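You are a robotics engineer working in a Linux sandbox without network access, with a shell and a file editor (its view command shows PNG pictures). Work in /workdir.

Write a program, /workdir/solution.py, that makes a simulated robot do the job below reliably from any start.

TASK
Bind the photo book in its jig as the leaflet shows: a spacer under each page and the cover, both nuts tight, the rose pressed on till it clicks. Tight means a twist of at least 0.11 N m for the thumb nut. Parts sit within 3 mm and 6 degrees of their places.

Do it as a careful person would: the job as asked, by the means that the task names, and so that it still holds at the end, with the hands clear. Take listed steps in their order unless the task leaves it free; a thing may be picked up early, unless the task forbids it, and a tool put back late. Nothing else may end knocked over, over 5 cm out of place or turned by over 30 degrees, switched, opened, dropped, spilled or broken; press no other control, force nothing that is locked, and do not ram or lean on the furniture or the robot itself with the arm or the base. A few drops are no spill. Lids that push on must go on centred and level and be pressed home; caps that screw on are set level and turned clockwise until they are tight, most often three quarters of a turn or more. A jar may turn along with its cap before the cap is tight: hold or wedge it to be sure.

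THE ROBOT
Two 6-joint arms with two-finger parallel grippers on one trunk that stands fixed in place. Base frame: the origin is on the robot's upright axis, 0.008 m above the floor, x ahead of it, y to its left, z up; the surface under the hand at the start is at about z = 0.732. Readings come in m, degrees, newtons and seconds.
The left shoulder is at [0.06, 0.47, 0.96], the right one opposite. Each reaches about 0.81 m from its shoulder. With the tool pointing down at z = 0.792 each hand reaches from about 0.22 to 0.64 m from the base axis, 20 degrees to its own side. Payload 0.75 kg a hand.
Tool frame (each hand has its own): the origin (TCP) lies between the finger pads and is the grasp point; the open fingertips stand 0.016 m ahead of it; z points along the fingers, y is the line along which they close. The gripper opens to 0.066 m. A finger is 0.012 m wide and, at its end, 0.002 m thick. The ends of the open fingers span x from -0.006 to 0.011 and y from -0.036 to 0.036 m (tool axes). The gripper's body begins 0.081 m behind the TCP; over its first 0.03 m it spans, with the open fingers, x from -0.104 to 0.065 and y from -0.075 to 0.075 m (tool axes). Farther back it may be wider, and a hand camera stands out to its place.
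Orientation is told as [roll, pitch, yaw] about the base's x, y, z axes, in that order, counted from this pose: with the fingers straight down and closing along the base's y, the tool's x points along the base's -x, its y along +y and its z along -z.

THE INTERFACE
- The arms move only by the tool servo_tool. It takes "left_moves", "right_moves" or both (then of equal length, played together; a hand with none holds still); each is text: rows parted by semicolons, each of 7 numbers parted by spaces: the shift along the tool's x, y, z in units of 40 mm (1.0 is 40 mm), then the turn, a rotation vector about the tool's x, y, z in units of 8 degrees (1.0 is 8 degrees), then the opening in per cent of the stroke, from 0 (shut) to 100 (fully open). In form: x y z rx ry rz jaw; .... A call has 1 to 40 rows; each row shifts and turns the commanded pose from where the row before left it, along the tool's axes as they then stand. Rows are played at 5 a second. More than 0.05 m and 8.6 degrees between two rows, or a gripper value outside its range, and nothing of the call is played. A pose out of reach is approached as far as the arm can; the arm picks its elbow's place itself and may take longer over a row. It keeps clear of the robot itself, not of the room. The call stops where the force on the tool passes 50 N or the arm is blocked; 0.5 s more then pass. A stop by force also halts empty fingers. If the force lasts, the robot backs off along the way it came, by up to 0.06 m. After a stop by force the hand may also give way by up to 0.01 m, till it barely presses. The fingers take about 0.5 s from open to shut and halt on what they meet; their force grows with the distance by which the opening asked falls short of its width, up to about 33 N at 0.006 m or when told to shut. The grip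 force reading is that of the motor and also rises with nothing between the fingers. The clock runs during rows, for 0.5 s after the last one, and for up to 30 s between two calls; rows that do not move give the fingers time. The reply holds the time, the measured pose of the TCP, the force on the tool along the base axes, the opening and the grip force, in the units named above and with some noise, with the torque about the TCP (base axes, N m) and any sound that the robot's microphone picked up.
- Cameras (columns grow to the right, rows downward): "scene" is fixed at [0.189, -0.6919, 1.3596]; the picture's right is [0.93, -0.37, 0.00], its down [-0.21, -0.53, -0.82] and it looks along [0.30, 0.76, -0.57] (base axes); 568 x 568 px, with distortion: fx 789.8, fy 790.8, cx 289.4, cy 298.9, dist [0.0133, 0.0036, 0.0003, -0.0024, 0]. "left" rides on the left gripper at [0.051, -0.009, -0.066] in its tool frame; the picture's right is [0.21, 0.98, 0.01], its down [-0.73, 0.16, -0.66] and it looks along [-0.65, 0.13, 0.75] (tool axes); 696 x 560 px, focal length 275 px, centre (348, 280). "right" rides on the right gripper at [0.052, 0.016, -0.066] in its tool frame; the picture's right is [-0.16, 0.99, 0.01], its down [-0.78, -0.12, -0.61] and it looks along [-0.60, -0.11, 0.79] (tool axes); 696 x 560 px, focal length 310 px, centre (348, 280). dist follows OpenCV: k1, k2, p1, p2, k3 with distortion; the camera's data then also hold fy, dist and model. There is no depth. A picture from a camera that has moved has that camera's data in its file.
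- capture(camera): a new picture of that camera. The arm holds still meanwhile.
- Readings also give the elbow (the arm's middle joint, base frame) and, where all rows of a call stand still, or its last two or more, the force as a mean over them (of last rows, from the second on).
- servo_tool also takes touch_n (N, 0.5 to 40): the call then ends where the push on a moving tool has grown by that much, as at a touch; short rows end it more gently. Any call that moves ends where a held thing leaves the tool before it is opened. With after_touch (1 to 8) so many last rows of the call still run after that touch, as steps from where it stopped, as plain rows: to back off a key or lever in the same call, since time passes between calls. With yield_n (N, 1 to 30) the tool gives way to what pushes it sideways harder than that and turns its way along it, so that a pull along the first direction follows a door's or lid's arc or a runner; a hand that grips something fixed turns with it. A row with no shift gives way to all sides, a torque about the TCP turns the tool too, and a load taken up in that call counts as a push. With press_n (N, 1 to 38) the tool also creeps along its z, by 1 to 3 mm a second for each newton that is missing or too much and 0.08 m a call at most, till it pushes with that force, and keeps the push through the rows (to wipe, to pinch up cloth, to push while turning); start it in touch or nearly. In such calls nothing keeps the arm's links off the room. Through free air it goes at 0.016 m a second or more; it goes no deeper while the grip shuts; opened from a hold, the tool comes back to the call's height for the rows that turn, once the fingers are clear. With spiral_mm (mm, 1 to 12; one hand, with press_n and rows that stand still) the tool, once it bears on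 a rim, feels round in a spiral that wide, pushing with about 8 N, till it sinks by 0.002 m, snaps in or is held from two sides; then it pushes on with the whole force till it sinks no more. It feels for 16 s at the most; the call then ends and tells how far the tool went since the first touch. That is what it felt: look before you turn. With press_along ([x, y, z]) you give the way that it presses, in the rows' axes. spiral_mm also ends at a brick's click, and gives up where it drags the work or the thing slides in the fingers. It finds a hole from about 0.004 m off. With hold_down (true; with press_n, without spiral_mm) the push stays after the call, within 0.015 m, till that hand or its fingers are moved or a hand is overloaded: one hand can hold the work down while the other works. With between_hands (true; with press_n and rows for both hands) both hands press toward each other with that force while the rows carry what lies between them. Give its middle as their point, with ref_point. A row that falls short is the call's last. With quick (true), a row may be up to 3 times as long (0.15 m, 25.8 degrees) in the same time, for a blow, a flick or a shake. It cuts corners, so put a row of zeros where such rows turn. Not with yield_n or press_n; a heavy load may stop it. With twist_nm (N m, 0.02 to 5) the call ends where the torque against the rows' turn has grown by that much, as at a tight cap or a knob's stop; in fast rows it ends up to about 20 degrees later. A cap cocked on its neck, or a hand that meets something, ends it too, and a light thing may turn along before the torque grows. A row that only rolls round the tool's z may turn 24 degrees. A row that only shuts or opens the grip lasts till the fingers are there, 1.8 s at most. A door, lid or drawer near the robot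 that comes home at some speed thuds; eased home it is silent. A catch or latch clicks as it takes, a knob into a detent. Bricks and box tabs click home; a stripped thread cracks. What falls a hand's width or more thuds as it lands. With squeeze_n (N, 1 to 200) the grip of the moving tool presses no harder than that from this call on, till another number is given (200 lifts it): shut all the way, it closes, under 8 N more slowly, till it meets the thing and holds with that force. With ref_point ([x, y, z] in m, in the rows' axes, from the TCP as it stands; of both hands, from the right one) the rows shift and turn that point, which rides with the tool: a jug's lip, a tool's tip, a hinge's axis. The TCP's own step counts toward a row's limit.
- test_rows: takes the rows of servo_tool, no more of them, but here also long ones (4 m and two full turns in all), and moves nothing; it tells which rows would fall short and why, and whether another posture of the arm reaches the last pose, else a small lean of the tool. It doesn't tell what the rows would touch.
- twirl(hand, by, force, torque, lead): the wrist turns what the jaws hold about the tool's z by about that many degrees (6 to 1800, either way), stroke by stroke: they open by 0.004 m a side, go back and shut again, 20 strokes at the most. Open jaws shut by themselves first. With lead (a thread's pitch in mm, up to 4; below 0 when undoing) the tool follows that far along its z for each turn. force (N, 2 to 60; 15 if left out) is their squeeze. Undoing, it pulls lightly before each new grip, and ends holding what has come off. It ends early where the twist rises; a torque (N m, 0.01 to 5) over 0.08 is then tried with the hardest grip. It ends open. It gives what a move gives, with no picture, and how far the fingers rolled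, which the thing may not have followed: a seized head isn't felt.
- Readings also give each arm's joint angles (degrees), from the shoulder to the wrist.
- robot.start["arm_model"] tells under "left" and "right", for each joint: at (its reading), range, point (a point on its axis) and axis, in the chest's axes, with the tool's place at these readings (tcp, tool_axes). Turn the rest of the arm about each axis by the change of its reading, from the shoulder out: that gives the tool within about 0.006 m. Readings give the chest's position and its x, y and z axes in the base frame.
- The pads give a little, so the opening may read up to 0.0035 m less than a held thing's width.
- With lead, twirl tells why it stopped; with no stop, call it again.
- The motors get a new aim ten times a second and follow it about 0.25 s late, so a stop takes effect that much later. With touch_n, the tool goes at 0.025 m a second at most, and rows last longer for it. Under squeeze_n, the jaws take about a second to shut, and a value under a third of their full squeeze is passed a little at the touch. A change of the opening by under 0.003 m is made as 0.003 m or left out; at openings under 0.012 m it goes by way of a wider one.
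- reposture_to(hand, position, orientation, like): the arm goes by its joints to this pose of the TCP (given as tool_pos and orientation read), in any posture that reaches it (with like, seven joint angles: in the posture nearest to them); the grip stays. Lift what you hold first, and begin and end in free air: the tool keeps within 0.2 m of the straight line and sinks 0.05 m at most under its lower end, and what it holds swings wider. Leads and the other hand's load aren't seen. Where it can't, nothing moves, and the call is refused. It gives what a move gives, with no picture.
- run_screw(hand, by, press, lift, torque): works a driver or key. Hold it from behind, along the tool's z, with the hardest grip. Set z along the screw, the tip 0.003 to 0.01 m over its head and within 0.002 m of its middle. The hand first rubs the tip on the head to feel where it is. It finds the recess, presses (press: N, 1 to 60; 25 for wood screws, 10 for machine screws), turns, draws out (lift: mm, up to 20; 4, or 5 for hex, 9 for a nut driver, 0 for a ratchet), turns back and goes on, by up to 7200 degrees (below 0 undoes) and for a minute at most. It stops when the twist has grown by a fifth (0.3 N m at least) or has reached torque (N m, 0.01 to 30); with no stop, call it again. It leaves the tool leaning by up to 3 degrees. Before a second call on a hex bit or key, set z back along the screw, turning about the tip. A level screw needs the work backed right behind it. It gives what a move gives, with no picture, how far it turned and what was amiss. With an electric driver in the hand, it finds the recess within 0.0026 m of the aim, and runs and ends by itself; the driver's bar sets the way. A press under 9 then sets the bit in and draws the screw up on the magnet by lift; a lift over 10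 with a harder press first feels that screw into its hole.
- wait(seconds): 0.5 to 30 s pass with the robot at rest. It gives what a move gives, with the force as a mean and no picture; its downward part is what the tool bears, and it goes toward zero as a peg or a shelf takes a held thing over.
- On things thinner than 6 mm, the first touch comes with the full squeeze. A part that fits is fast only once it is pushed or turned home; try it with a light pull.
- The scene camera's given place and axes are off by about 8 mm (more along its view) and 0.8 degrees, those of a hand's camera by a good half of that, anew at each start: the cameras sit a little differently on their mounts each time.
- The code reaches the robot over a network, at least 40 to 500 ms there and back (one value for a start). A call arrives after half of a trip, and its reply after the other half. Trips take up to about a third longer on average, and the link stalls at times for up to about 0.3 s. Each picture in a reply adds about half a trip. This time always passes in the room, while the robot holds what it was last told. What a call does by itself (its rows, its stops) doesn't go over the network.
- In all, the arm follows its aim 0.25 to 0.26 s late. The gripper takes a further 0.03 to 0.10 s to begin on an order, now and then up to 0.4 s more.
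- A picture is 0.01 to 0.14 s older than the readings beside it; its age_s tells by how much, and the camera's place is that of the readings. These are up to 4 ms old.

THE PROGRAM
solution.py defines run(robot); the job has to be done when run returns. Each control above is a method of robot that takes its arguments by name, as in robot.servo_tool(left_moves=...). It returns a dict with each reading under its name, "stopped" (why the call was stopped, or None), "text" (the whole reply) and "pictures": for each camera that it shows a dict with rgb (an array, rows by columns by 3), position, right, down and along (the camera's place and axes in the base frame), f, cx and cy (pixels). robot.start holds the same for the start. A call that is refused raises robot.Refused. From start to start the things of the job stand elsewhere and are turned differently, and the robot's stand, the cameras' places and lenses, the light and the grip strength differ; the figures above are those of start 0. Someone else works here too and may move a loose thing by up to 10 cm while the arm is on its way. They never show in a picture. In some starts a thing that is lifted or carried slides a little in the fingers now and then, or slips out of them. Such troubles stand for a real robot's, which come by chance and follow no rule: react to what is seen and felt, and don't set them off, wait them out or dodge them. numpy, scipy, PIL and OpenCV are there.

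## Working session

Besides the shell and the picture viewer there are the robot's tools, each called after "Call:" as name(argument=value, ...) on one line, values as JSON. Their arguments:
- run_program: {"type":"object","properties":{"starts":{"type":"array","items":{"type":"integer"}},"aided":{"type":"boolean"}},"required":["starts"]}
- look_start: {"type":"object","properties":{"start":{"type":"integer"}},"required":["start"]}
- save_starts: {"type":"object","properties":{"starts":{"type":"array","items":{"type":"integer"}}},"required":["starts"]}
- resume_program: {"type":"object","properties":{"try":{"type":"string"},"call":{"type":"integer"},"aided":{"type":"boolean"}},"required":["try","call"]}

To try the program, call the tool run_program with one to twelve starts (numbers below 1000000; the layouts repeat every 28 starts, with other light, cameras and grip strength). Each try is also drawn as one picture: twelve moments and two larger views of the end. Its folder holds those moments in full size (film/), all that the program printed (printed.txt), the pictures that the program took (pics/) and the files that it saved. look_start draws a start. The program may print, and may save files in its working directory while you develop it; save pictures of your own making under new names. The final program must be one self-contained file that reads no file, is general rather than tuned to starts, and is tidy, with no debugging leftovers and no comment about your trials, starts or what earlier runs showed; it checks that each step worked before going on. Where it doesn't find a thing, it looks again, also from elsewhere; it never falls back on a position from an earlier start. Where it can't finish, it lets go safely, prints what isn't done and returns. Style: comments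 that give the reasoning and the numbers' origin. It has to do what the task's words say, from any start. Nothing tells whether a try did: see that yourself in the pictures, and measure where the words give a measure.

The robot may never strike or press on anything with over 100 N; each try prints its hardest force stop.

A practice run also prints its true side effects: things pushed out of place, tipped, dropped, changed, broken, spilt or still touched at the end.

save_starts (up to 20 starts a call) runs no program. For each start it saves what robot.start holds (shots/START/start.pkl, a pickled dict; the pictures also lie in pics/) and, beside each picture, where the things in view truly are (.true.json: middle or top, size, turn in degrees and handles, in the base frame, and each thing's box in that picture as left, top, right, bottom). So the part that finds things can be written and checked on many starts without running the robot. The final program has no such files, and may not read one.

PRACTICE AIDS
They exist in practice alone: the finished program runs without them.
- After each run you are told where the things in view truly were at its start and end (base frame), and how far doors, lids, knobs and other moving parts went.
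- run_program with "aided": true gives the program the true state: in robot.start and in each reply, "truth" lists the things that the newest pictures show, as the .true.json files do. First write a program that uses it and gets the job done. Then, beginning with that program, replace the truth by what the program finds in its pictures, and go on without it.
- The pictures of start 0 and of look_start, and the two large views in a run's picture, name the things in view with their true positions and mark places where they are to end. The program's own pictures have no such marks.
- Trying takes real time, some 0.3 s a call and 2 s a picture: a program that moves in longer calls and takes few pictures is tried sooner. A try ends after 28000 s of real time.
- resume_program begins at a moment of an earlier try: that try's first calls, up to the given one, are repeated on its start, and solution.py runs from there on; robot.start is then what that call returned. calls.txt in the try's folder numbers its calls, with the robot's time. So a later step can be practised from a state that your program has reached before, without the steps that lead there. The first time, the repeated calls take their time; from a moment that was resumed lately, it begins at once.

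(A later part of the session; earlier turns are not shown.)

```bash
cd /workdir; pkill -f 'free -m'; ps aux | head -30; ls; wc -l src/*.py; ls runs | tail -20
```

```text
USER       PID %CPU %MEM    VSZ   RSS TTY      STAT START   TIME COMMAND
root         1  0.3  0.3  65904 13668 ?        S<Ll 13:42   2:13 /process_api --firecracker-init --addr 0.0.0.0:2024 --max-ws-buffer-size 32768 --block-local-connections --log-vsock-port 5002 --control-vsock-port 5001 --listen-vsock-port 2024 --tcp-readiness-only --auth-required
root         2  0.0  0.0      0     0 ?        S    13:42   0:00 [kthreadd]
root         3  0.0  0.0      0     0 ?        S    13:42   0:00 [pool_workqueue_release]
root         4  0.0  0.0      0     0 ?        I<   13:42   0:00 [kworker/R-rcu_gp]
root         5  0.0  0.0      0     0 ?        I<   13:42   0:00 [kworker/R-sync_wq]
root         6  0.0  0.0      0     0 ?        I<   13:42   0:00 [kworker/R-kvfree_rcu_reclaim]
root         7  0.0  0.0      0     0 ?        I<   13:42   0:00 [kworker/R-slub_flushwq]
root         8  0.0  0.0      0     0 ?        I<   13:42   0:00 [kworker/R-netns]
root        10  0.0  0.0      0     0 ?        I<   13:42   0:00 [kworker/0:0H-kblockd]
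root        13  0.0  0.0      0     0 ?        I<   13:42   0:00 [kworker/R-mm_percpu_wq]
root        14  0.0  0.0      0     0 ?        S    13:42   0:00 [ksoftirqd/0]
root        15  0.0  0.0      0     0 ?        I    13:42   0:03 [rcu_preempt]
root        16  0.0  0.0      0     0 ?        S    13:42   0:00 [rcu_exp_par_gp_kthread_worker/0]
root        17  0.0  0.0      0     0 ?        S    13:42   0:00 [rcu_exp_gp_kthread_worker]
root        18  0.0  0.0      0     0 ?        S    13:42   0:00 [migration/0]
root        19  0.0  0.0      0     0 ?        I<   13:42   0:00 [kworker/R-vmap_drain]
root        20  0.0  0.0      0     0 ?        I<   13:42   0:00 [kworker/R-vmap_drain_helpers]
root        21  0.0  0.0      0     0 ?        S    13:42   0:00 [cpuhp/0]
root        22  0.0  0.0      0     0 ?        S    13:42   0:00 [cpuhp/1]
root        23  0.0  0.0      0     0 ?        S    13:42   0:00 [migration/1]
root        24  0.0  0.0      0     0 ?        S    13:42   0:00 [ksoftirqd/1]
root        26  0.0  0.0      0     0 ?        I<   13:42   0:00 [kworker/1:0H-kblockd]
root        27  0.0  0.0      0     0 ?        S    13:42   0:00 [kdevtmpfs]
root        28  0.0  0.0      0     0 ?        I<   13:42   0:00 [kworker/R-inet_frag_wq]
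root        29  0.0  0.0      0     0 ?        I    13:42   0:00 [rcu_tasks_kthread]
root        30  0.0  0.0      0     0 ?        I    13:42   0:00 [rcu_tasks_rude_kthread]
root        31  0.0  0.0      0     0 ?        I<   13:42   0:00 [kworker/R-cgroup_pidlist_destroy]
root        32  0.0  0.0      0     0 ?        S    13:42   0:00 [kauditd]
root        33  0.0  0.0      0     0 ?        S<   13:42   0:00 [pr/ttyS0]
__pycache__
an12.py
build.sh
cal
cal.lock
cal18.py
cal5.pkl
chk.py
dev.py
dist.py
e10.py
e11.py
e3.py
e4.py
e5.py
e6.py
e7.py
e8.py
e9.py
ed.py
exp2.py
exp2r.py
fake.py
fing.py
fitk.py
h.py
hy.py
hy2.py
hy3.py
hy4.py
inj.py
jigpx.py
kf.py
kf2.py
kin.py
lag.py
log.pkl
meas.py
mem.txt
mkstate.py
mont.py
o1
o2
pics
replay.py
res.py
runs
sfm.py
shots
simarm.py
sm.py
solution.py
src
src_bak21
src_bak31
st7.py
start0
state2.pkl
stiff.py
t.py
t2.py
t3.py
t4.py
t5.py
t6.py
t7.py
t8.py
t9.py
th.py
tq.py
tr.py
tw.py
v
   181 src/a_kin.py
   168 src/b_view.py
   133 src/c_fit.py
   263 src/d_arm.py
    39 src/e_survey.py
    52 src/f_parts.py
   172 src/g_seek.py
   356 src/h_plan.py
   340 src/i_hand.py
    46 src/j_leaf.py
   198 src/k_job.py
  1948 total
031_start12
031_start15
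031_start16
031_start17
031_start35
031_start42
031_start5
031_start8
032_start1
032_start10
032_start13
032_start16
032_start3
032_start32
032_start33
032_start39
032_start43
032_start45
032_start6
032_start9
```

```bash
cd /workdir; cat src/k_job.py src/j_leaf.py
```

```text
# --------------------------------------------------------------------------------- job

class Job:
    """Takes the steps in order, and after any trouble looks how things stand and tries again."""

    def __init__(self, robot):
        self.arms = [Arm(robot, side) for side in ("right", "left")]
        self.bench, self.hands = None, {}
        self.dice = np.random.default_rng(0)

    def persist(self, step, *about, tries=7):
        for _ in range(tries):
            try:
                return step(*about)
            except (Trouble, np.linalg.LinAlgError) as trouble:
                print(f"Looking again, since {trouble}.")
                log('  TROUBLE',step.__name__,trouble) #DBG
                self.recover()
        raise Trouble(f"{tries} tries at it failed")

    def recover(self):
        """Gets both hands empty and aloft; what one still holds goes back where it came from."""
        for hand in self.hands.values():
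            for remedy in (hand.release, hand.rise, hand.put_back) * 2:
                try:
                    remedy()
                except Trouble as trouble:
                    print(f"Also, {trouble}.")
                    log('  ALSO',trouble) #DBG

    def use(self, arm):
        for other in self.arms:
            if other is not arm:
                park(other)
        return self.hands[arm]

    def get_bearings(self):
        """Calibrates the arms, finds the parts, and returns the pages' order."""
        views = survey(self.arms, self.dice)
        self.bench = Bench(views, calibrate([arm.chain for arm in self.arms], views))
        self.hands = {arm: Hand(arm, self.bench) for arm in self.arms}
        for arm in self.arms[::-1]:
            self.use(arm)
            views.append(look_at_leaflet(arm, self.bench))
        keep(self,views) #DBG
        order, plane = read_leaflet(views, self.bench)
        for arm in self.arms:
            arm.leaflet = plane
        return order

    def look_round(self, spot):
        """Close pictures of a spot from several sides, by the nearer arm."""
        arm = min(self.arms, key=lambda a: norm(a.chain.shoulder - spot))
        self.use(arm)
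        arm.jaw = STROKE
        views = []
        for dx, dy, yaw in ((-0.05, 0, -20), (0, 0.05, -90), (0.03, -0.02, -130), (-0.02, -0.05, -70)):
            x, y = spot[:2] + [dx, dy * arm.sign] + self.dice.normal(size=2) * 0.01
            views.append(look_at(arm, x, y, yaw, 25, 0.17 + self.bench.table - TABLE_GUESS, self.bench.book[0, 3] + 0.07))
        for v in views: snap(v,'round') #DBG
        return views

    def search(self, name):
        """The loose parts of that name. A lost one is sought where it was, then over the whole bench."""
        bench = self.bench

        def parts():
            return [p for p in bench.loose if p.name == name]

        def seek(views):
            for height in {12, bench.height + 12}:      # on a rest or the mat, or fallen on the book
                bench.update(views, kind_of(name), height * MM, [p.T for p in parts()])

        for part in parts():
            if part.lost:
                seek(self.inspect() if norm(gap(bench.book, part.T)[:2]) < 0.06 else self.look_round(part.T[:3, 3]))
        bench.loose = [p for p in bench.loose if not (p.lost and p.name == name)]
        if not parts():
            seek(survey(self.arms, self.dice))
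        return parts()

    def inspect(self):
        """Pictures of the book from several sides. If they show it out of its jig, it is first put back."""
        bench, board = self.bench, self.bench.board
        for _ in range(4):
            views = self.look_round(board.T[:3, 3])
            of_board = deepcopy(views)
            for view in of_board:
                bench.hide_all_above(board, view)
            fit = refit(of_board, board.kind, board.T, bench.scale, [3, 3, 2, 2, 2, 6])
            log('  inspect',gap(board.T,fit.T)/U,'q%.2f'%fit.quality,'seat',gap(bench.seat,fit.T@inv(board.T)@bench.book)/U) #DBG
            if fit.quality < LEAST_QUALITY["page"]:
                return views            # a loose part covers it
            bench.shift_book(fit.T @ inv(board.T) @ bench.book)
            if bench.book_seated():
                bench.shift_book(levelled(bench.book))
                return views
            move = Move(bench, self.arms, board, bench.seat @ inv(bench.book) @ board.T, self.dice)
            log('  RESEAT cost %.1f'%move.cost) #DBG
            hand = self.use(move.arm)
            hand.pick(board, move.grip)
            hand.put_down(move.to)
        raise Trouble("the book does not go back into its jig")

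    def clear_ground(self, stack):
        """Fetches a nut or the rose from behind the jig, where the stack would later bar the way."""
        future = self.bench.with_stack(stack)
        for name in ROUND:
            for part in self.search(name):
                if Move(future, self.arms, part, future.place(name), self.dice).cost > AWKWARD:
                    move = Move(self.bench, self.arms, part, future.place(name), self.dice, must_stop=True)
                    if move.cost < NEVER:
                        self.carry_out(move)

    def loosen(self, spacers):
        """Shoves one of the spacers, if that promises more than gripping it as it lies."""
        for spacer in spacers:
            spacer.lost = True          # they may have shifted as their neighbours were taken
        plan = min((Shove(self.bench, self.arms, p) for p in self.search("spacer")), key=lambda s: s.cost, default=None)
        if plan is None or plan.cost >= NEVER:
            raise Trouble("no spacer can be shoved free")
        log('shove',plan.arm.side,'cost %.1f'%plan.cost,plan.part.leans,plan.part.T[:3,3]/MM,plan.shift/MM) #DBG
        self.use(plan.arm).shove(plan)

    def mount(self, name):
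        """Brings a part to its place on the book, putting it down on the way if need be."""
        bench = self.bench
        for _ in range(6):
            parts = self.search(name)
            for part in filter(bench.in_place, parts):
                bench.bind(part)
                return part
            if not parts:
                raise Trouble(f"no {name} part is to be seen")
            move = min((Move(bench, self.arms, p, bench.place(p.kind), self.dice) for p in parts), key=lambda m: m.cost)
            if name == "spacer" and move.cost > AWKWARD and any(Shove(bench, self.arms, p).cost < min(move.cost, NEVER) for p in parts):
                self.loosen(parts)
            elif move.cost < NEVER:
                self.carry_out(move)
            else:
                move.part.lost = True
                raise Trouble(f"no hand can take the {name} part as it seems to lie")
        raise Trouble(f"the {name} part does not sit in its place")

    def carry_out(self, move):
        log(move.part.name,move.arm.side,'cost %.1f'%move.cost,'STOP'*move.stop,move.part.T[:3,3]/MM,'tilt %.0f'%(180-lean(move.grip)/DEG),'u %.0f'%(move.grip[0,3]/MM),'t',move.arm.reply['t']) #DBG
        hand = self.use(move.arm)
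        if not move.stop and not hand.see_book(hand.look_over_posts(move.to @ move.twin @ move.grip)):
            self.inspect()
            self.use(move.arm)
        move.part.mishaps += 1
        hand.pick(move.part, move.grip)
        hand.hold = hand.hold @ inv(move.twin)
        if move.stop:
            hand.put_down(move.to)
            move.part.mishaps = 0
        else:
            hand.thread()

    def tighten(self, nut):
        self.inspect()
        stroke = Stroke(self.bench, self.arms, nut)
        log('tighten',stroke.arm.side,'tilt %.0f'%(180-lean(stroke.grip)/DEG),'span %.0f'%((stroke.first-stroke.last)/DEG),'t',stroke.arm.reply['t']) #DBG
        twist = self.use(stroke.arm).turn_nut(nut, stroke)
        log('  twist %.3f proud %.2f'%(twist,self.bench.proud(nut)/MM)) #DBG
        if twist < TIGHT + TWIST_DOUBT or self.bench.proud(nut) > 2 * MM:
            raise Trouble("the nut is not tight on the cover")

    def press(self, rose):
        arm = min(self.arms, key=lambda a: norm(a.T[:3, 3] - rose.T[:3, 3]))
        self.use(arm).press_rose(rose)
        log('  rose proud %.2f'%(self.bench.proud(rose)/MM)) #DBG
        if "snap" not in arm.heard:
            raise Trouble("the rose has not clicked")


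def run(robot):
    job, todo = Job(robot), ["the whole book"]
    try:
        order = job.persist(job.get_bearings, tries=3)
        todo = [name for board in order + ["cover"] for name in ("spacer", board)] + ["nut", "nut", "rose"]
        job.persist(job.clear_ground, todo[:-2])
        while todo:
            save(job,todo) #DBG
            part = job.persist(job.mount, todo[0])
            if part.kind in ROUND:
                job.persist(job.tighten if part.kind == "nut" else job.press, part, tries=4)
            todo.pop(0)
        job.persist(job.inspect)
        print("The book is bound: both nuts are tight and the rose has clicked.")
    except Trouble as trouble:
        print(f"Not done: {', '.join(todo)} ({trouble}).")
    for arm in job.arms:
        try:
            park(arm)
        except Trouble as trouble:
            print(f"Not parked: {trouble}.")

# ----------------------------------------------------------------------------- leaflet

# The leaflet is an A3 sheet that leans behind the jig, with five panels to a row. Every second
# step adds a page, drawn in full colour above the paler stack: panels 3, 5, 7 and 9.
PANEL = np.array([81, 84]) * MM
PAGE_PANELS = np.array([(2, 1), (4, 1), (1, 0), (3, 0)])        # column and row, counted upward
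LEAFLET_LEAN = 26 * DEG


def look_at_leaflet(arm, bench):
    R = tool_axes(-arm.sign * 15 * DEG, -45 * DEG)
    eye = bench.book[:3, 3] + [-0.12, 0.07 + 0.14 * arm.sign, 0.36]
    arm.travel(pose(eye - R @ arm.chain.given_mount[:3, 3], R))
    return arm.look()


def read_leaflet(views, bench):
    """The pages' order, and the leaflet's plane.

    The pictures are laid on planes at several distances. On the right one they agree, and
    show four patches of the pages' colours at the panels' spacing.
    """
    step, readings = 3 * MM, []
    sheet = level_grid([-0.45, 0.05], [0.35, 0.36], step, 0)
    for distance in np.arange(0.12, 0.34, 0.01):
        T = bench.book @ pose([0, distance, 0], rx(90 * DEG - LEAFLET_LEAN))
        ink, count = 0, 0.1
        for view in views:
            pixels = view.pixels(put(T, sheet))
            rgb, seen = sample(view.rgb, pixels), view.sees(pixels)
            if seen.mean() > 0.1:
                hue, saturation, value = cv2.split(cv2.cvtColor(np.float32(rgb / np.percentile(rgb[seen], 85, 0)), cv2.COLOR_RGB2HSV))
                vivid = seen * np.clip(4 * saturation - 1, 0, 1) * (value > 0.2)
                ink, count = ink + np.array([vivid * (abs(wrap((hue - h) * DEG)) < 22 * DEG) for h in HUES.values()]), count + seen
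        # A drawn page is some 65 by 25 mm, with white paper round it.
        patches = ndimage.uniform_filter(ink / count, (1, 21, 9)) - ndimage.uniform_filter(ink / count, (1, 41, 27))
        panels = [np.sqrt(np.maximum(ndimage.shift(patches, (0, *(-at * PANEL / step)), order=0), 0)) for at in PAGE_PANELS]
        for order in permutations(range(len(HUES))):
            readings.append((sum(panel[k] for panel, k in zip(panels, order)).max(), order, T))
    merit, order, T = max(readings, key=lambda r: r[0])
    log('leaflet',order,'%.2f'%merit,'%.2f'%max(m for m, o, _ in readings if o != order),(inv(bench.book)@T)[1,3].round(2)) #DBG
    if merit < 1.1 * max(m for m, other, _ in readings if other != order):
        raise Trouble("the leaflet's order of the pages is not clear")
    return [list(HUES)[k] for k in order], np.r_[T[:3, 2], -T[:3, 2] @ T[:3, 3]]
```

```bash
cd /workdir; cat src/h_plan.py
```

```text
# ---------------------------------------------------------------------------- planning

TILTS = np.arange(-10, 41, 5)           # beyond these the camera sees too little, or the housing is too low
NEVER = 1000                            # the cost of what cannot be done
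AWKWARD = 40                            # the cost of a move that is likely to fail
TIGHTEST = 2.8                          # mm beside a finger: twice what the hand can be set to, and a little


def grip_pose(along, turn, tilt, depth):
    """The tool in a part's frame, with its fingertips' lower corner at that depth below the top."""
    R = tool_axes(turn, tilt)
    corners = TIPS @ R.T
    share = 0.5 - 0.42 * np.clip(tilt / (20 * DEG), -1, 1)      # a leaning pad touches near one corner
    touch = corners[0] + share * (corners[1] - corners[0])
    return pose([along - touch[0], -touch[1], -depth - corners[:, 2].min()], R)


def grips(kind, scale):
    """The ways to hold a part, as tool poses in its frame, and what each costs.

    The first index runs over the turns under which the part looks the same. Best is a deep
    grip, near the middle, square to the part, and on a flat part tilted so that the camera is
    straight above it. Shallow and skewed grips gain a centimetre or two of reach.
    """
    mm = MM * scale
    if kind in ROUND:
        ways = [(grip_pose(0, 0, tilt * DEG, (THICKNESS[kind] - short) * mm), (tilt / 15) ** 2 + short - 2)
                for short in (2, 7) for tilt in TILTS[2:]]
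    else:
        ways = [(grip_pose(back * np.cos(turn) * mm, turn + skew * DEG, tilt * DEG, (3.2 if kind == "spacer" else 2.8) * MM),
                 ((tilt - 20) / 13) ** 2 + ((back - 6) / 32) ** 4 + abs(skew))
                for turn in ([0] if kind == "spacer" else [0, np.pi]) for back in range(-50, 51, 10) for tilt in TILTS
                for skew in ((-12, 0, 12) if back >= 40 and tilt >= 20 and kind != "spacer" else [0])]
    twins = np.linspace(0, 2 * np.pi, 48 if kind in ROUND else 2 if kind == "spacer" else 1, endpoint=False)
    return np.array([pose(R=rz(a)) @ [G for G, _ in ways] for a in twins]), np.array([cost for _, cost in ways])


def finger_points(opening):
    """Points on both fingers, which widen from the tip up (slopes traced from pictures)."""
    return np.array([[x, side * (opening / MM / 2 + out * (2.6 + 0.44 * h)), 16.2 - h]
                     for h in (0, 2, 4, 7, 11, 16, 23, 31, 40, 50, 60) for x in np.linspace(-1.7 - 0.38 * h, 8.1 + 0.2 * h, 4)
                     for out in (0, 1) for side in SIDES]) * MM


def reach_cost(arm, tools):
    """For an array of tool poses: each, and the pose at carrying height above it, has to be in reach."""
    like = arm.chain.backward(pose([0.45, 0.1 * arm.sign, TABLE_GUESS], DOWN))
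    q, above = (arm.chain.reading(raised(tools, h), like) for h in (0, 0.06))
    spare = np.minimum(room(q), room(above)) / DEG
    cramped = np.maximum(25 - arm.from_walls(tools) / MM, 0) / 4
    stretched = np.maximum(STEADY_ELBOW - q[..., 2], 0) / (7 * DEG)
    return np.where(spare < 0, NEVER, np.maximum(7 - spare, 0) ** 2 / 8 + cramped ** 2 + stretched ** 2)


def room_cost(spare):
    return np.where(spare < TIGHTEST, NEVER, np.maximum(7 - spare, 0) ** 3 / 4)


class Bench:
    """What lies where, as far as it is known."""

    COUNTS = {"page": 4, "cover": 1, "spacer": 5, "nut": 2, "rose": 1}

    def __init__(self, views, marks):
        middle = marks[(abs(marks[:, 2] - TABLE_GUESS - 0.013) < 0.03) & (abs(marks[:, 1]) < 0.3)]
        boards = find(views, "page", 0.97, np.median(middle[:, 2]), 5, lambda T: 0, scale_doubt=0.03)
        # The back board looks like a page, but for the posts that stand on it.
        posts = [Fit(nearest(views, b.T), Shape([], POSTS), b.T, b.scale, [1e-4] * 7, (1,)).quality for b in boards]
        if max(posts, default=0) < 0.65:
            raise Trouble("the back board with its posts was not found")
        self.book = self.seat = levelled(boards[np.argmax(posts)].T)
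        self.scale = np.median([b.scale for b in boards])
        self.mm = MM * self.scale
        self.table = self.book[2, 3] - 3 * self.mm
        self.bound, self.loose = [Part("back", self.book)], []
        self.grid = level_grid(*BENCH, 2 * MM, self.table)
        self.spare = self.map_mat(views)
        for kind in self.COUNTS:
            self.update(views, kind)
        self.from_rails = self.map_rails(views)
        self.rests = [p.T for p in self.loose if p.kind in BOARDS and lean(p.T) < 3 * DEG]

    def at(self, x, y, z):
        """A pose in the book, from nominal mm."""
        return self.book @ pose(np.array([x, y, z]) * self.mm)

    def outline(self, part):
        return put(part.T, SHAPES[part.kind].rows[:, :3] * self.mm)

    @property
    def board(self):
        """The book's topmost board."""
        return [p for p in self.bound if p.kind in BOARDS][-1]

    @property
    def bare_posts(self):
        return SIDES[sum(p.kind == "nut" for p in self.bound):]

    def hide_all_above(self, part, view):
        for other in self.bound[self.bound.index(part) + 1:]:
            view.hide(self.outline(other))

    def place(self, kind):
        """Where the next part of a kind comes to rest when it is set on."""
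        top = THICKNESS[kind] + ROUND.get(kind, 0)
        if kind == "rose":
            return levelled(self.board.T) @ pose(np.array([0, PEG_Y, top]) * self.mm)
        if kind == "nut":
            return self.at(HOLE_X * self.bare_posts[0], HOLE_Y, self.height + top)
        return self.at(0, HOLE_Y * (kind == "spacer"), self.height + top)

    def in_place(self, part):
        """The task allows 3 mm and 6 degrees."""
        off = gap(self.place(part.kind), part.T)
        if part.kind in ROUND:          # on the tip will do, since it is pressed down afterwards
            return not part.lost and norm(off[:2]) < 3 * MM and abs(off[2]) < 4.5 * MM
        turned = wrap(heading(part.T) - heading(self.book))
        turned = np.sin(turned) if part.kind == "spacer" else turned
        return not part.lost and norm(off[:3]) < 2.5 * MM and np.hypot(lean(part.T), turned) < 5 * DEG

    def bind(self, part):
        """Counts a part as one of the book's. A flat one's height follows from the stack, better than from a picture."""
        if part.kind not in ROUND:
            part.T = pose([*part.T[:2, 3], self.place(part.kind)[2, 3]], rz(heading(part.T)))
        self.loose.remove(part)
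        self.bound.append(part)

    def proud(self, part):
        """How far a nut or the rose stands above its seat on the cover."""
        return part.T[2, 3] - self.at(0, 0, self.height + THICKNESS[part.kind])[2, 3]

    def shift_book(self, T):
        for part in self.bound:
            part.T = T @ inv(self.book) @ part.T
        self.book = T

    def book_seated(self):
        """The book has about 1.5 mm of play in the jig; on one of the jig's corners it leans by 3 degrees or more."""
        off = gap(self.seat, self.book)
        return norm(off[:2]) < 7 * MM and off[2] < 3.5 * MM and lean(self.book) < 2 * DEG and abs(off[5]) < 5 * DEG

    def with_stack(self, names):
        """A copy of the bench as it will be once these parts are on the book."""
        future = deepcopy(self)
        future.loose = [p for p in self.loose if p.kind in ROUND]
        for name in names:
            future.bound.append(Part(name, future.place(kind_of(name))))
        return future

    def update(self, views, kind, height=12 * MM, guesses=()):
        """Notes the loose parts of a kind that the pictures show at about that height above the mat."""
        def doubt(T):
            """Other jobs' things lie off the mat; and but on the book, a part rests on the mat or a rail."""
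            foot = (put(T, SHAPES[kind].rows[:, :3] * [1, 1, 0] * self.mm - UP * THICKNESS[kind] * self.mm)[:, 2].min() - self.table) / MM
            highest = 50 if norm(gap(self.book, T)[:2]) < 0.07 else 4 if lean(T) > 17 * DEG else 15
            ring = T[:3, 3] + [far * rz(a)[0] for a in range(12) for far in (0.03, 0.06)]
            return 0.3 * (not -6 < foot < highest) + 0.15 * (np.mean(self.read(self.spare, ring) > 0) < 0.1 and kind in ROUND)

        alike = [p for p in self.bound if p.kind == kind or (p.kind, kind) == ("back", "page")]
        left = self.COUNTS[kind] - sum(p.kind == kind for p in alike)
        fits = find(views, kind, self.scale, self.table + height, left,
                    lambda T: 1 if any(overlap(kind, p.T, T) for p in alike) else doubt(T), guesses)
        for fit in fits[::-1]:
            unique = self.COUNTS.get(fit.name, 1) == 1
            known = [p for p in self.loose if p.name == fit.name and (unique or overlap(kind, p.T, fit.T))]
            part = known[0] if known else Part(fit.name, fit.T)
            part.T, part.lost = self.stood(kind, fit.T), False
            self.loose = [p for p in self.loose if p not in known] + [part]

    def stood(self, kind, T):
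        """A small round part shows its lean and height poorly; one that is nearly upright on the mat is so."""
        top = self.table + THICKNESS[kind] * self.mm
        if kind not in ROUND:
            return T
        return pose([T[0, 3], T[1, 3], top if abs(T[2, 3] - top) < 4 * MM else T[2, 3]])

    def map_mat(self, views):
        """How far each spot of the mat is from anything. The mat is the plain area round the jig."""
        edges, seen = zip(*(level_edges(view, self.grid) for view in views))
        seen = np.sum(seen, 0)
        plain = (np.sum(np.abs(edges) > 0.45, 0) < 0.45 * seen) & (seen > 2)
        areas, _ = ndimage.label(ndimage.binary_opening(plain, iterations=3))
        round_jig = areas[(norm(self.grid - self.book[:3, 3]) < 0.14) & (areas > 0)]
        return ndimage.distance_transform_edt(np.isin(areas, round_jig)) * 2 * MM

    def map_rails(self, views):
        """How far each spot is from the rests, whose wood is much redder than the mat."""
        wood = count = 0
        for view in views:
            pixels = view.pixels(self.grid + UP * RAIL_TOP * MM)
            seen = view.sees(pixels) & (norm(view.T[:3, 3] - self.grid) < 2 * (view.T[2, 3] - self.table))
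            warmth, mat = np.log(sample(view.rgb, pixels) + 8.0) @ [1, 0, -1], seen & (self.spare > 8 * MM)
            if mat.any():
                wood, count = wood + (seen & (warmth > np.median(warmth[mat]) + 0.25)), count + seen
        wood = (wood > 0.6 * count) & (self.distances(JIG, self.book) > 6)
        for part in self.loose + self.bound:
            wood &= self.distances(SHAPES[part.kind], part.T) > (8 if part.kind in ROUND else 3)
        # The gaps where spacers hide the rails are closed.
        wood = ndimage.distance_transform_edt(ndimage.distance_transform_edt(~wood) < 12) >= 12
        return ndimage.distance_transform_edt(~wood) * 2 * MM - MM

    def distances(self, shape, T):
        """How far (mm) each spot of the mat is from a shape."""
        return shape.distance(put(inv(levelled(T)), self.grid) / self.mm)

    def read(self, chart, points):
        """A map's values under these points."""
        return ndimage.map_coordinates(chart, np.moveaxis((points - self.grid[0, 0]) / (2 * MM), -1, 0)[:2], order=0)

    def spots(self, part):
        """Poses in which a part can be put down: on bare mat, or a board on a rest that is free."""
        half = np.array([LENGTH[part.kind], WIDTH[part.kind]]) * self.mm / 2
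        outline = np.array([[x * half[0], y * half[1], 0] for x in np.linspace(-1, 1, 13) for y in np.linspace(-1, 1, 7)])
        places = self.grid[::5, ::5][self.spare[::5, ::5] > max(half[1], 22 * MM)] + UP * THICKNESS[part.kind] * self.mm
        free = self.spare > 4 * MM
        others = [p for p in self.loose if p is not part]
        for other in others:
            free &= self.distances(SHAPES[other.kind], other.T) > (22 if part.kind in ROUND else 10)
        found = []
        for turn in [0] if part.kind in ROUND else np.arange(0, 180 if part.kind == "spacer" else 360, 15) * DEG:
            found += [pose(p, rz(turn)) for p in places[self.read(free, places[:, None] + outline @ rz(turn).T).all(1)]]
        found = [found[i] for i in np.random.default_rng(0).permutation(len(found))[:500]]
        for T in self.rests if part.kind in BOARDS else []:
            if all(SHAPES[p.kind].distance(put(inv(p.T) @ T, outline) / self.mm).min() > 5 for p in others):
                found += [levelled(T), levelled(T) @ pose(R=rz(np.pi))]
        return np.reshape(found, (-1, 4, 4))

    def clearance(self, part, tools, at_book=False, opening=None):
        """For an array of tool poses: the room (mm) between other things and a hand that is shut on the part."""
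        things = [(SHAPES[p.kind], p.T) for p in self.loose + ([] if at_book else self.bound) if p is not part]
        things.append((JIG, self.seat))
        fingers = finger_points(WIDTH[part.kind] * self.mm if opening is None else opening)
        fingers = fingers @ tools[..., :3, :3].swapaxes(-1, -2) + tools[..., None, :3, 3]
        least = np.full(fingers.shape[:-1], 20.0)
        for shape, T in things:
            outline = put(T, shape.rows[:, :3] * self.mm)
            near = np.all((fingers > outline.min(0) - [0.02, 0.02, 1]) & (fingers < outline.max(0) + 0.02), -1)
            least[near] = np.minimum(least[near], shape.distance(put(inv(T), fingers[near]) / self.mm) * self.scale)
        # Rails, and whatever held the fingers up before, are not known well enough to forbid a grip.
        height = (fingers[..., 2] - self.table) / MM
        beside_rails = (height < RAIL_TOP + 2) & (height.min(-1, keepdims=True) < RAIL_TOP - 2)
        vague = [np.where(beside_rails, self.read(self.from_rails, fingers), 1)] + [norm(fingers - s) / 2 for s in part.snags]
        least = np.minimum(least, np.maximum(np.min(vague, 0) / MM, TIGHTEST))
        # The body has to pass over the book, the rests (17 mm high with their boards) and,
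        # farther out, the things of other jobs (up to 35 mm).
        tops = np.vstack([put(p.T, SHAPES[p.kind].rows[::3, :3] * self.mm) for p in self.bound[:1] + self.bound[-3:]])
        tops = (tops - tools[..., None, :3, 3]) @ tools[..., :3, :3]
        faces = np.unique(ConvexHull(BODY).equations.round(5), axis=0)
        over_book = (tops @ faces[:, :3].T + faces[:, 3]).max(-1).min(-1) / MM - 2
        body = BODY @ tools[..., :3, :3].swapaxes(-1, -2) + tools[..., None, :3, 3]
        over_rest = (body[..., 2] - self.table) / MM - np.where(norm(body[..., :2] - self.book[:2, 3]) > 0.28, 35, 17)
        return np.min([least.min(-1), over_book, over_rest.min(-1)], 0)

    @property
    def height(self):
        """Of the stack on the back board, in nominal mm."""
        return sum(THICKNESS[p.kind] for p in self.bound[1:] if p.kind not in ROUND)


class Move:
    """The cheapest next move toward a goal: an arm, a grip, and where the part is to go.

    Often no single grip is in reach both at the part and at the book, as for a page that lies
    the wrong way round at the far side. Then the part is put down on the way, once or twice,
    and stop is True. Costs are tables over arms and grips.
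    """

    STOP = 12           # what putting a part down is worth, against awkward grips

    def __init__(self, bench, arms, part, goal, dice, must_stop=False):
        G, own = grips(part.kind, bench.scale)
        whole_book = part in bench.bound
        if whole_book:                  # it is taken by its lowest page
            G = raised(G, -max(bench.height - 7, 0) * bench.mm)

        def costs(T):
            table = np.array([reach_cost(arm, T @ G) for arm in arms])
            usable = table.min(0) < NEVER
            table[:, usable] += room_cost(bench.clearance(part, T @ G[usable], T is goal or whole_book))
            return table

        taking, leaving = costs(part.T) + NEVER * part.leans, costs(goal)
        first = taking.min(1) + own + dice.random((len(arms), len(own))) * 2 * part.mishaps     # vary what failed
        last = leaving.min(1) + own
        total, self.to, self.stop = first + last + NEVER * must_stop, goal, False
        may_pay = first.min() + self.STOP + 2 * last.min() < min(total.min(), NEVER)
        spots = bench.spots(part) if may_pay and not whole_book else []
        if len(spots):
            there = np.stack([reach_cost(arm, spots[:, None, None] @ G[::1 + len(G) // 12]).min(1) for arm in arms], 1) + own
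            onward = self.STOP + (there + last).min((1, 2))
            last = np.minimum(last, (there + onward[:, None, None]).min(0))
            for k in np.argsort((first + there).min((1, 2)) + (there + last).min((1, 2)))[np.arange(12) ** 2 % len(spots)]:
                exact = costs(spots[k])
                via = first + exact.min(1) + own + self.STOP + (exact.min(1) + own + last).min()
                if via.min() < total.min():
                    total, self.to, self.stop, leaving = via, spots[k], True, exact
        a, g = np.unravel_index(total.argmin(), total.shape)
        self.part, self.arm, self.cost = part, arms[a], total[a, g]
        self.grip = G[taking[a, :, g].argmin(), g]
        # Of the turns under which the part looks the same, the one that suits the arm there.
        self.twin = G[leaving[a, :, g].argmin(), g] @ inv(self.grip)


class Shove:
    """How a spacer that no grip fits is freed: an arm, the hand's first pose, and its shift.

    One that leans on a rail is pinched by an end and drawn off it. One that lies against a
    neighbour is pushed lengthwise with the fingertips, until its end stands out by two fingers' width.
    """

    def __init__(self, bench, arms, part):
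        self.part, self.opening = part, (24 if part.leans else 3) * MM
        level = levelled(part.T @ pose(-UP * THICKNESS["spacer"] / 2 * bench.mm))
        level[2, 3] = bench.table
        ways = []
        for end, turn, tilt in product(SIDES, (0, np.pi), TILTS[:7] * DEG):
            if part.leans:
                tool = level @ grip_pose(end * 44 * bench.mm, turn, tilt, -2 * MM)
                shift, later = level[:3, 1] * -np.sign(part.T[2, 1]) * 14 * MM, 0
            else:
                top = put(part.T, [end * 55 * bench.mm, 0, 0])[2] - bench.table
                tool = level @ grip_pose(end * (55 * bench.mm + 13 * MM), turn, tilt, -max(top - 8 * MM, MM))
                shift = level[:3, 0] * -end * 32 * MM
                ends = np.array([grip_pose(x * bench.mm, 0, 0, 3 * MM) for x in (-46, 46)])
                later = room_cost(bench.clearance(part, pose(shift * 0.75) @ part.T @ ends)).min()
            tools = np.array([pose(share * shift) @ tool for share in (0, 0.5, 1)])
            cost = later + room_cost(bench.clearance(part, tools, opening=self.opening).min() + 2) + (tilt / (10 * DEG)) ** 2
            ways += [(cost + reach_cost(arm, tools).max(), arm, tool, shift) for arm in arms]
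        self.cost, self.arm, self.tool, self.shift = min(ways, key=lambda w: w[0])
        self.cost += 2 * Move.STOP


class Stroke:
    """How a nut on its post is turned: an arm, a grip, and the headings that a stroke runs between.

    An upright hand only rolls. For a far post it has to lean, and swings round the post as far
    as the arm reaches. It leans camera down, so that the wrist is in the middle of its range.
    """

    def __init__(self, bench, arms, nut):
        headings, ways = np.arange(0, 720, 5) * DEG, []
        for tilt in np.arange(0, 41, 5):
            grip = grip_pose(-TIPS[:, 0].mean() * (tilt == 0), 0, -tilt * DEG, 9 * bench.mm)
            tools = np.array([pose(nut.T[:3, 3], rz(h)) for h in headings]) @ grip
            clear = bench.clearance(nut, tools) > 1.5
            for arm in arms:
                q = np.array([arm.chain.reading(T) for T in tools])
                steady = (room(q) > 2 * DEG) & (q[:, 2] > STEADY_ELBOW - 9 * DEG)
                for run in ndimage.find_objects(ndimage.label(clear & steady & (arm.from_walls(tools) > 15 * MM))[0]):
                    last, first = headings[run][[0, -1]]
                    ways.append((300 * DEG / (first - last + DEG) + (tilt / 15) ** 2, arm, grip, first, last))
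        cost, self.arm, self.grip, self.first, self.last = min(ways, key=lambda w: w[0], default=[NEVER] * 5)
        if cost > 20:
            raise Trouble("no arm reaches far enough to turn the nut")
```

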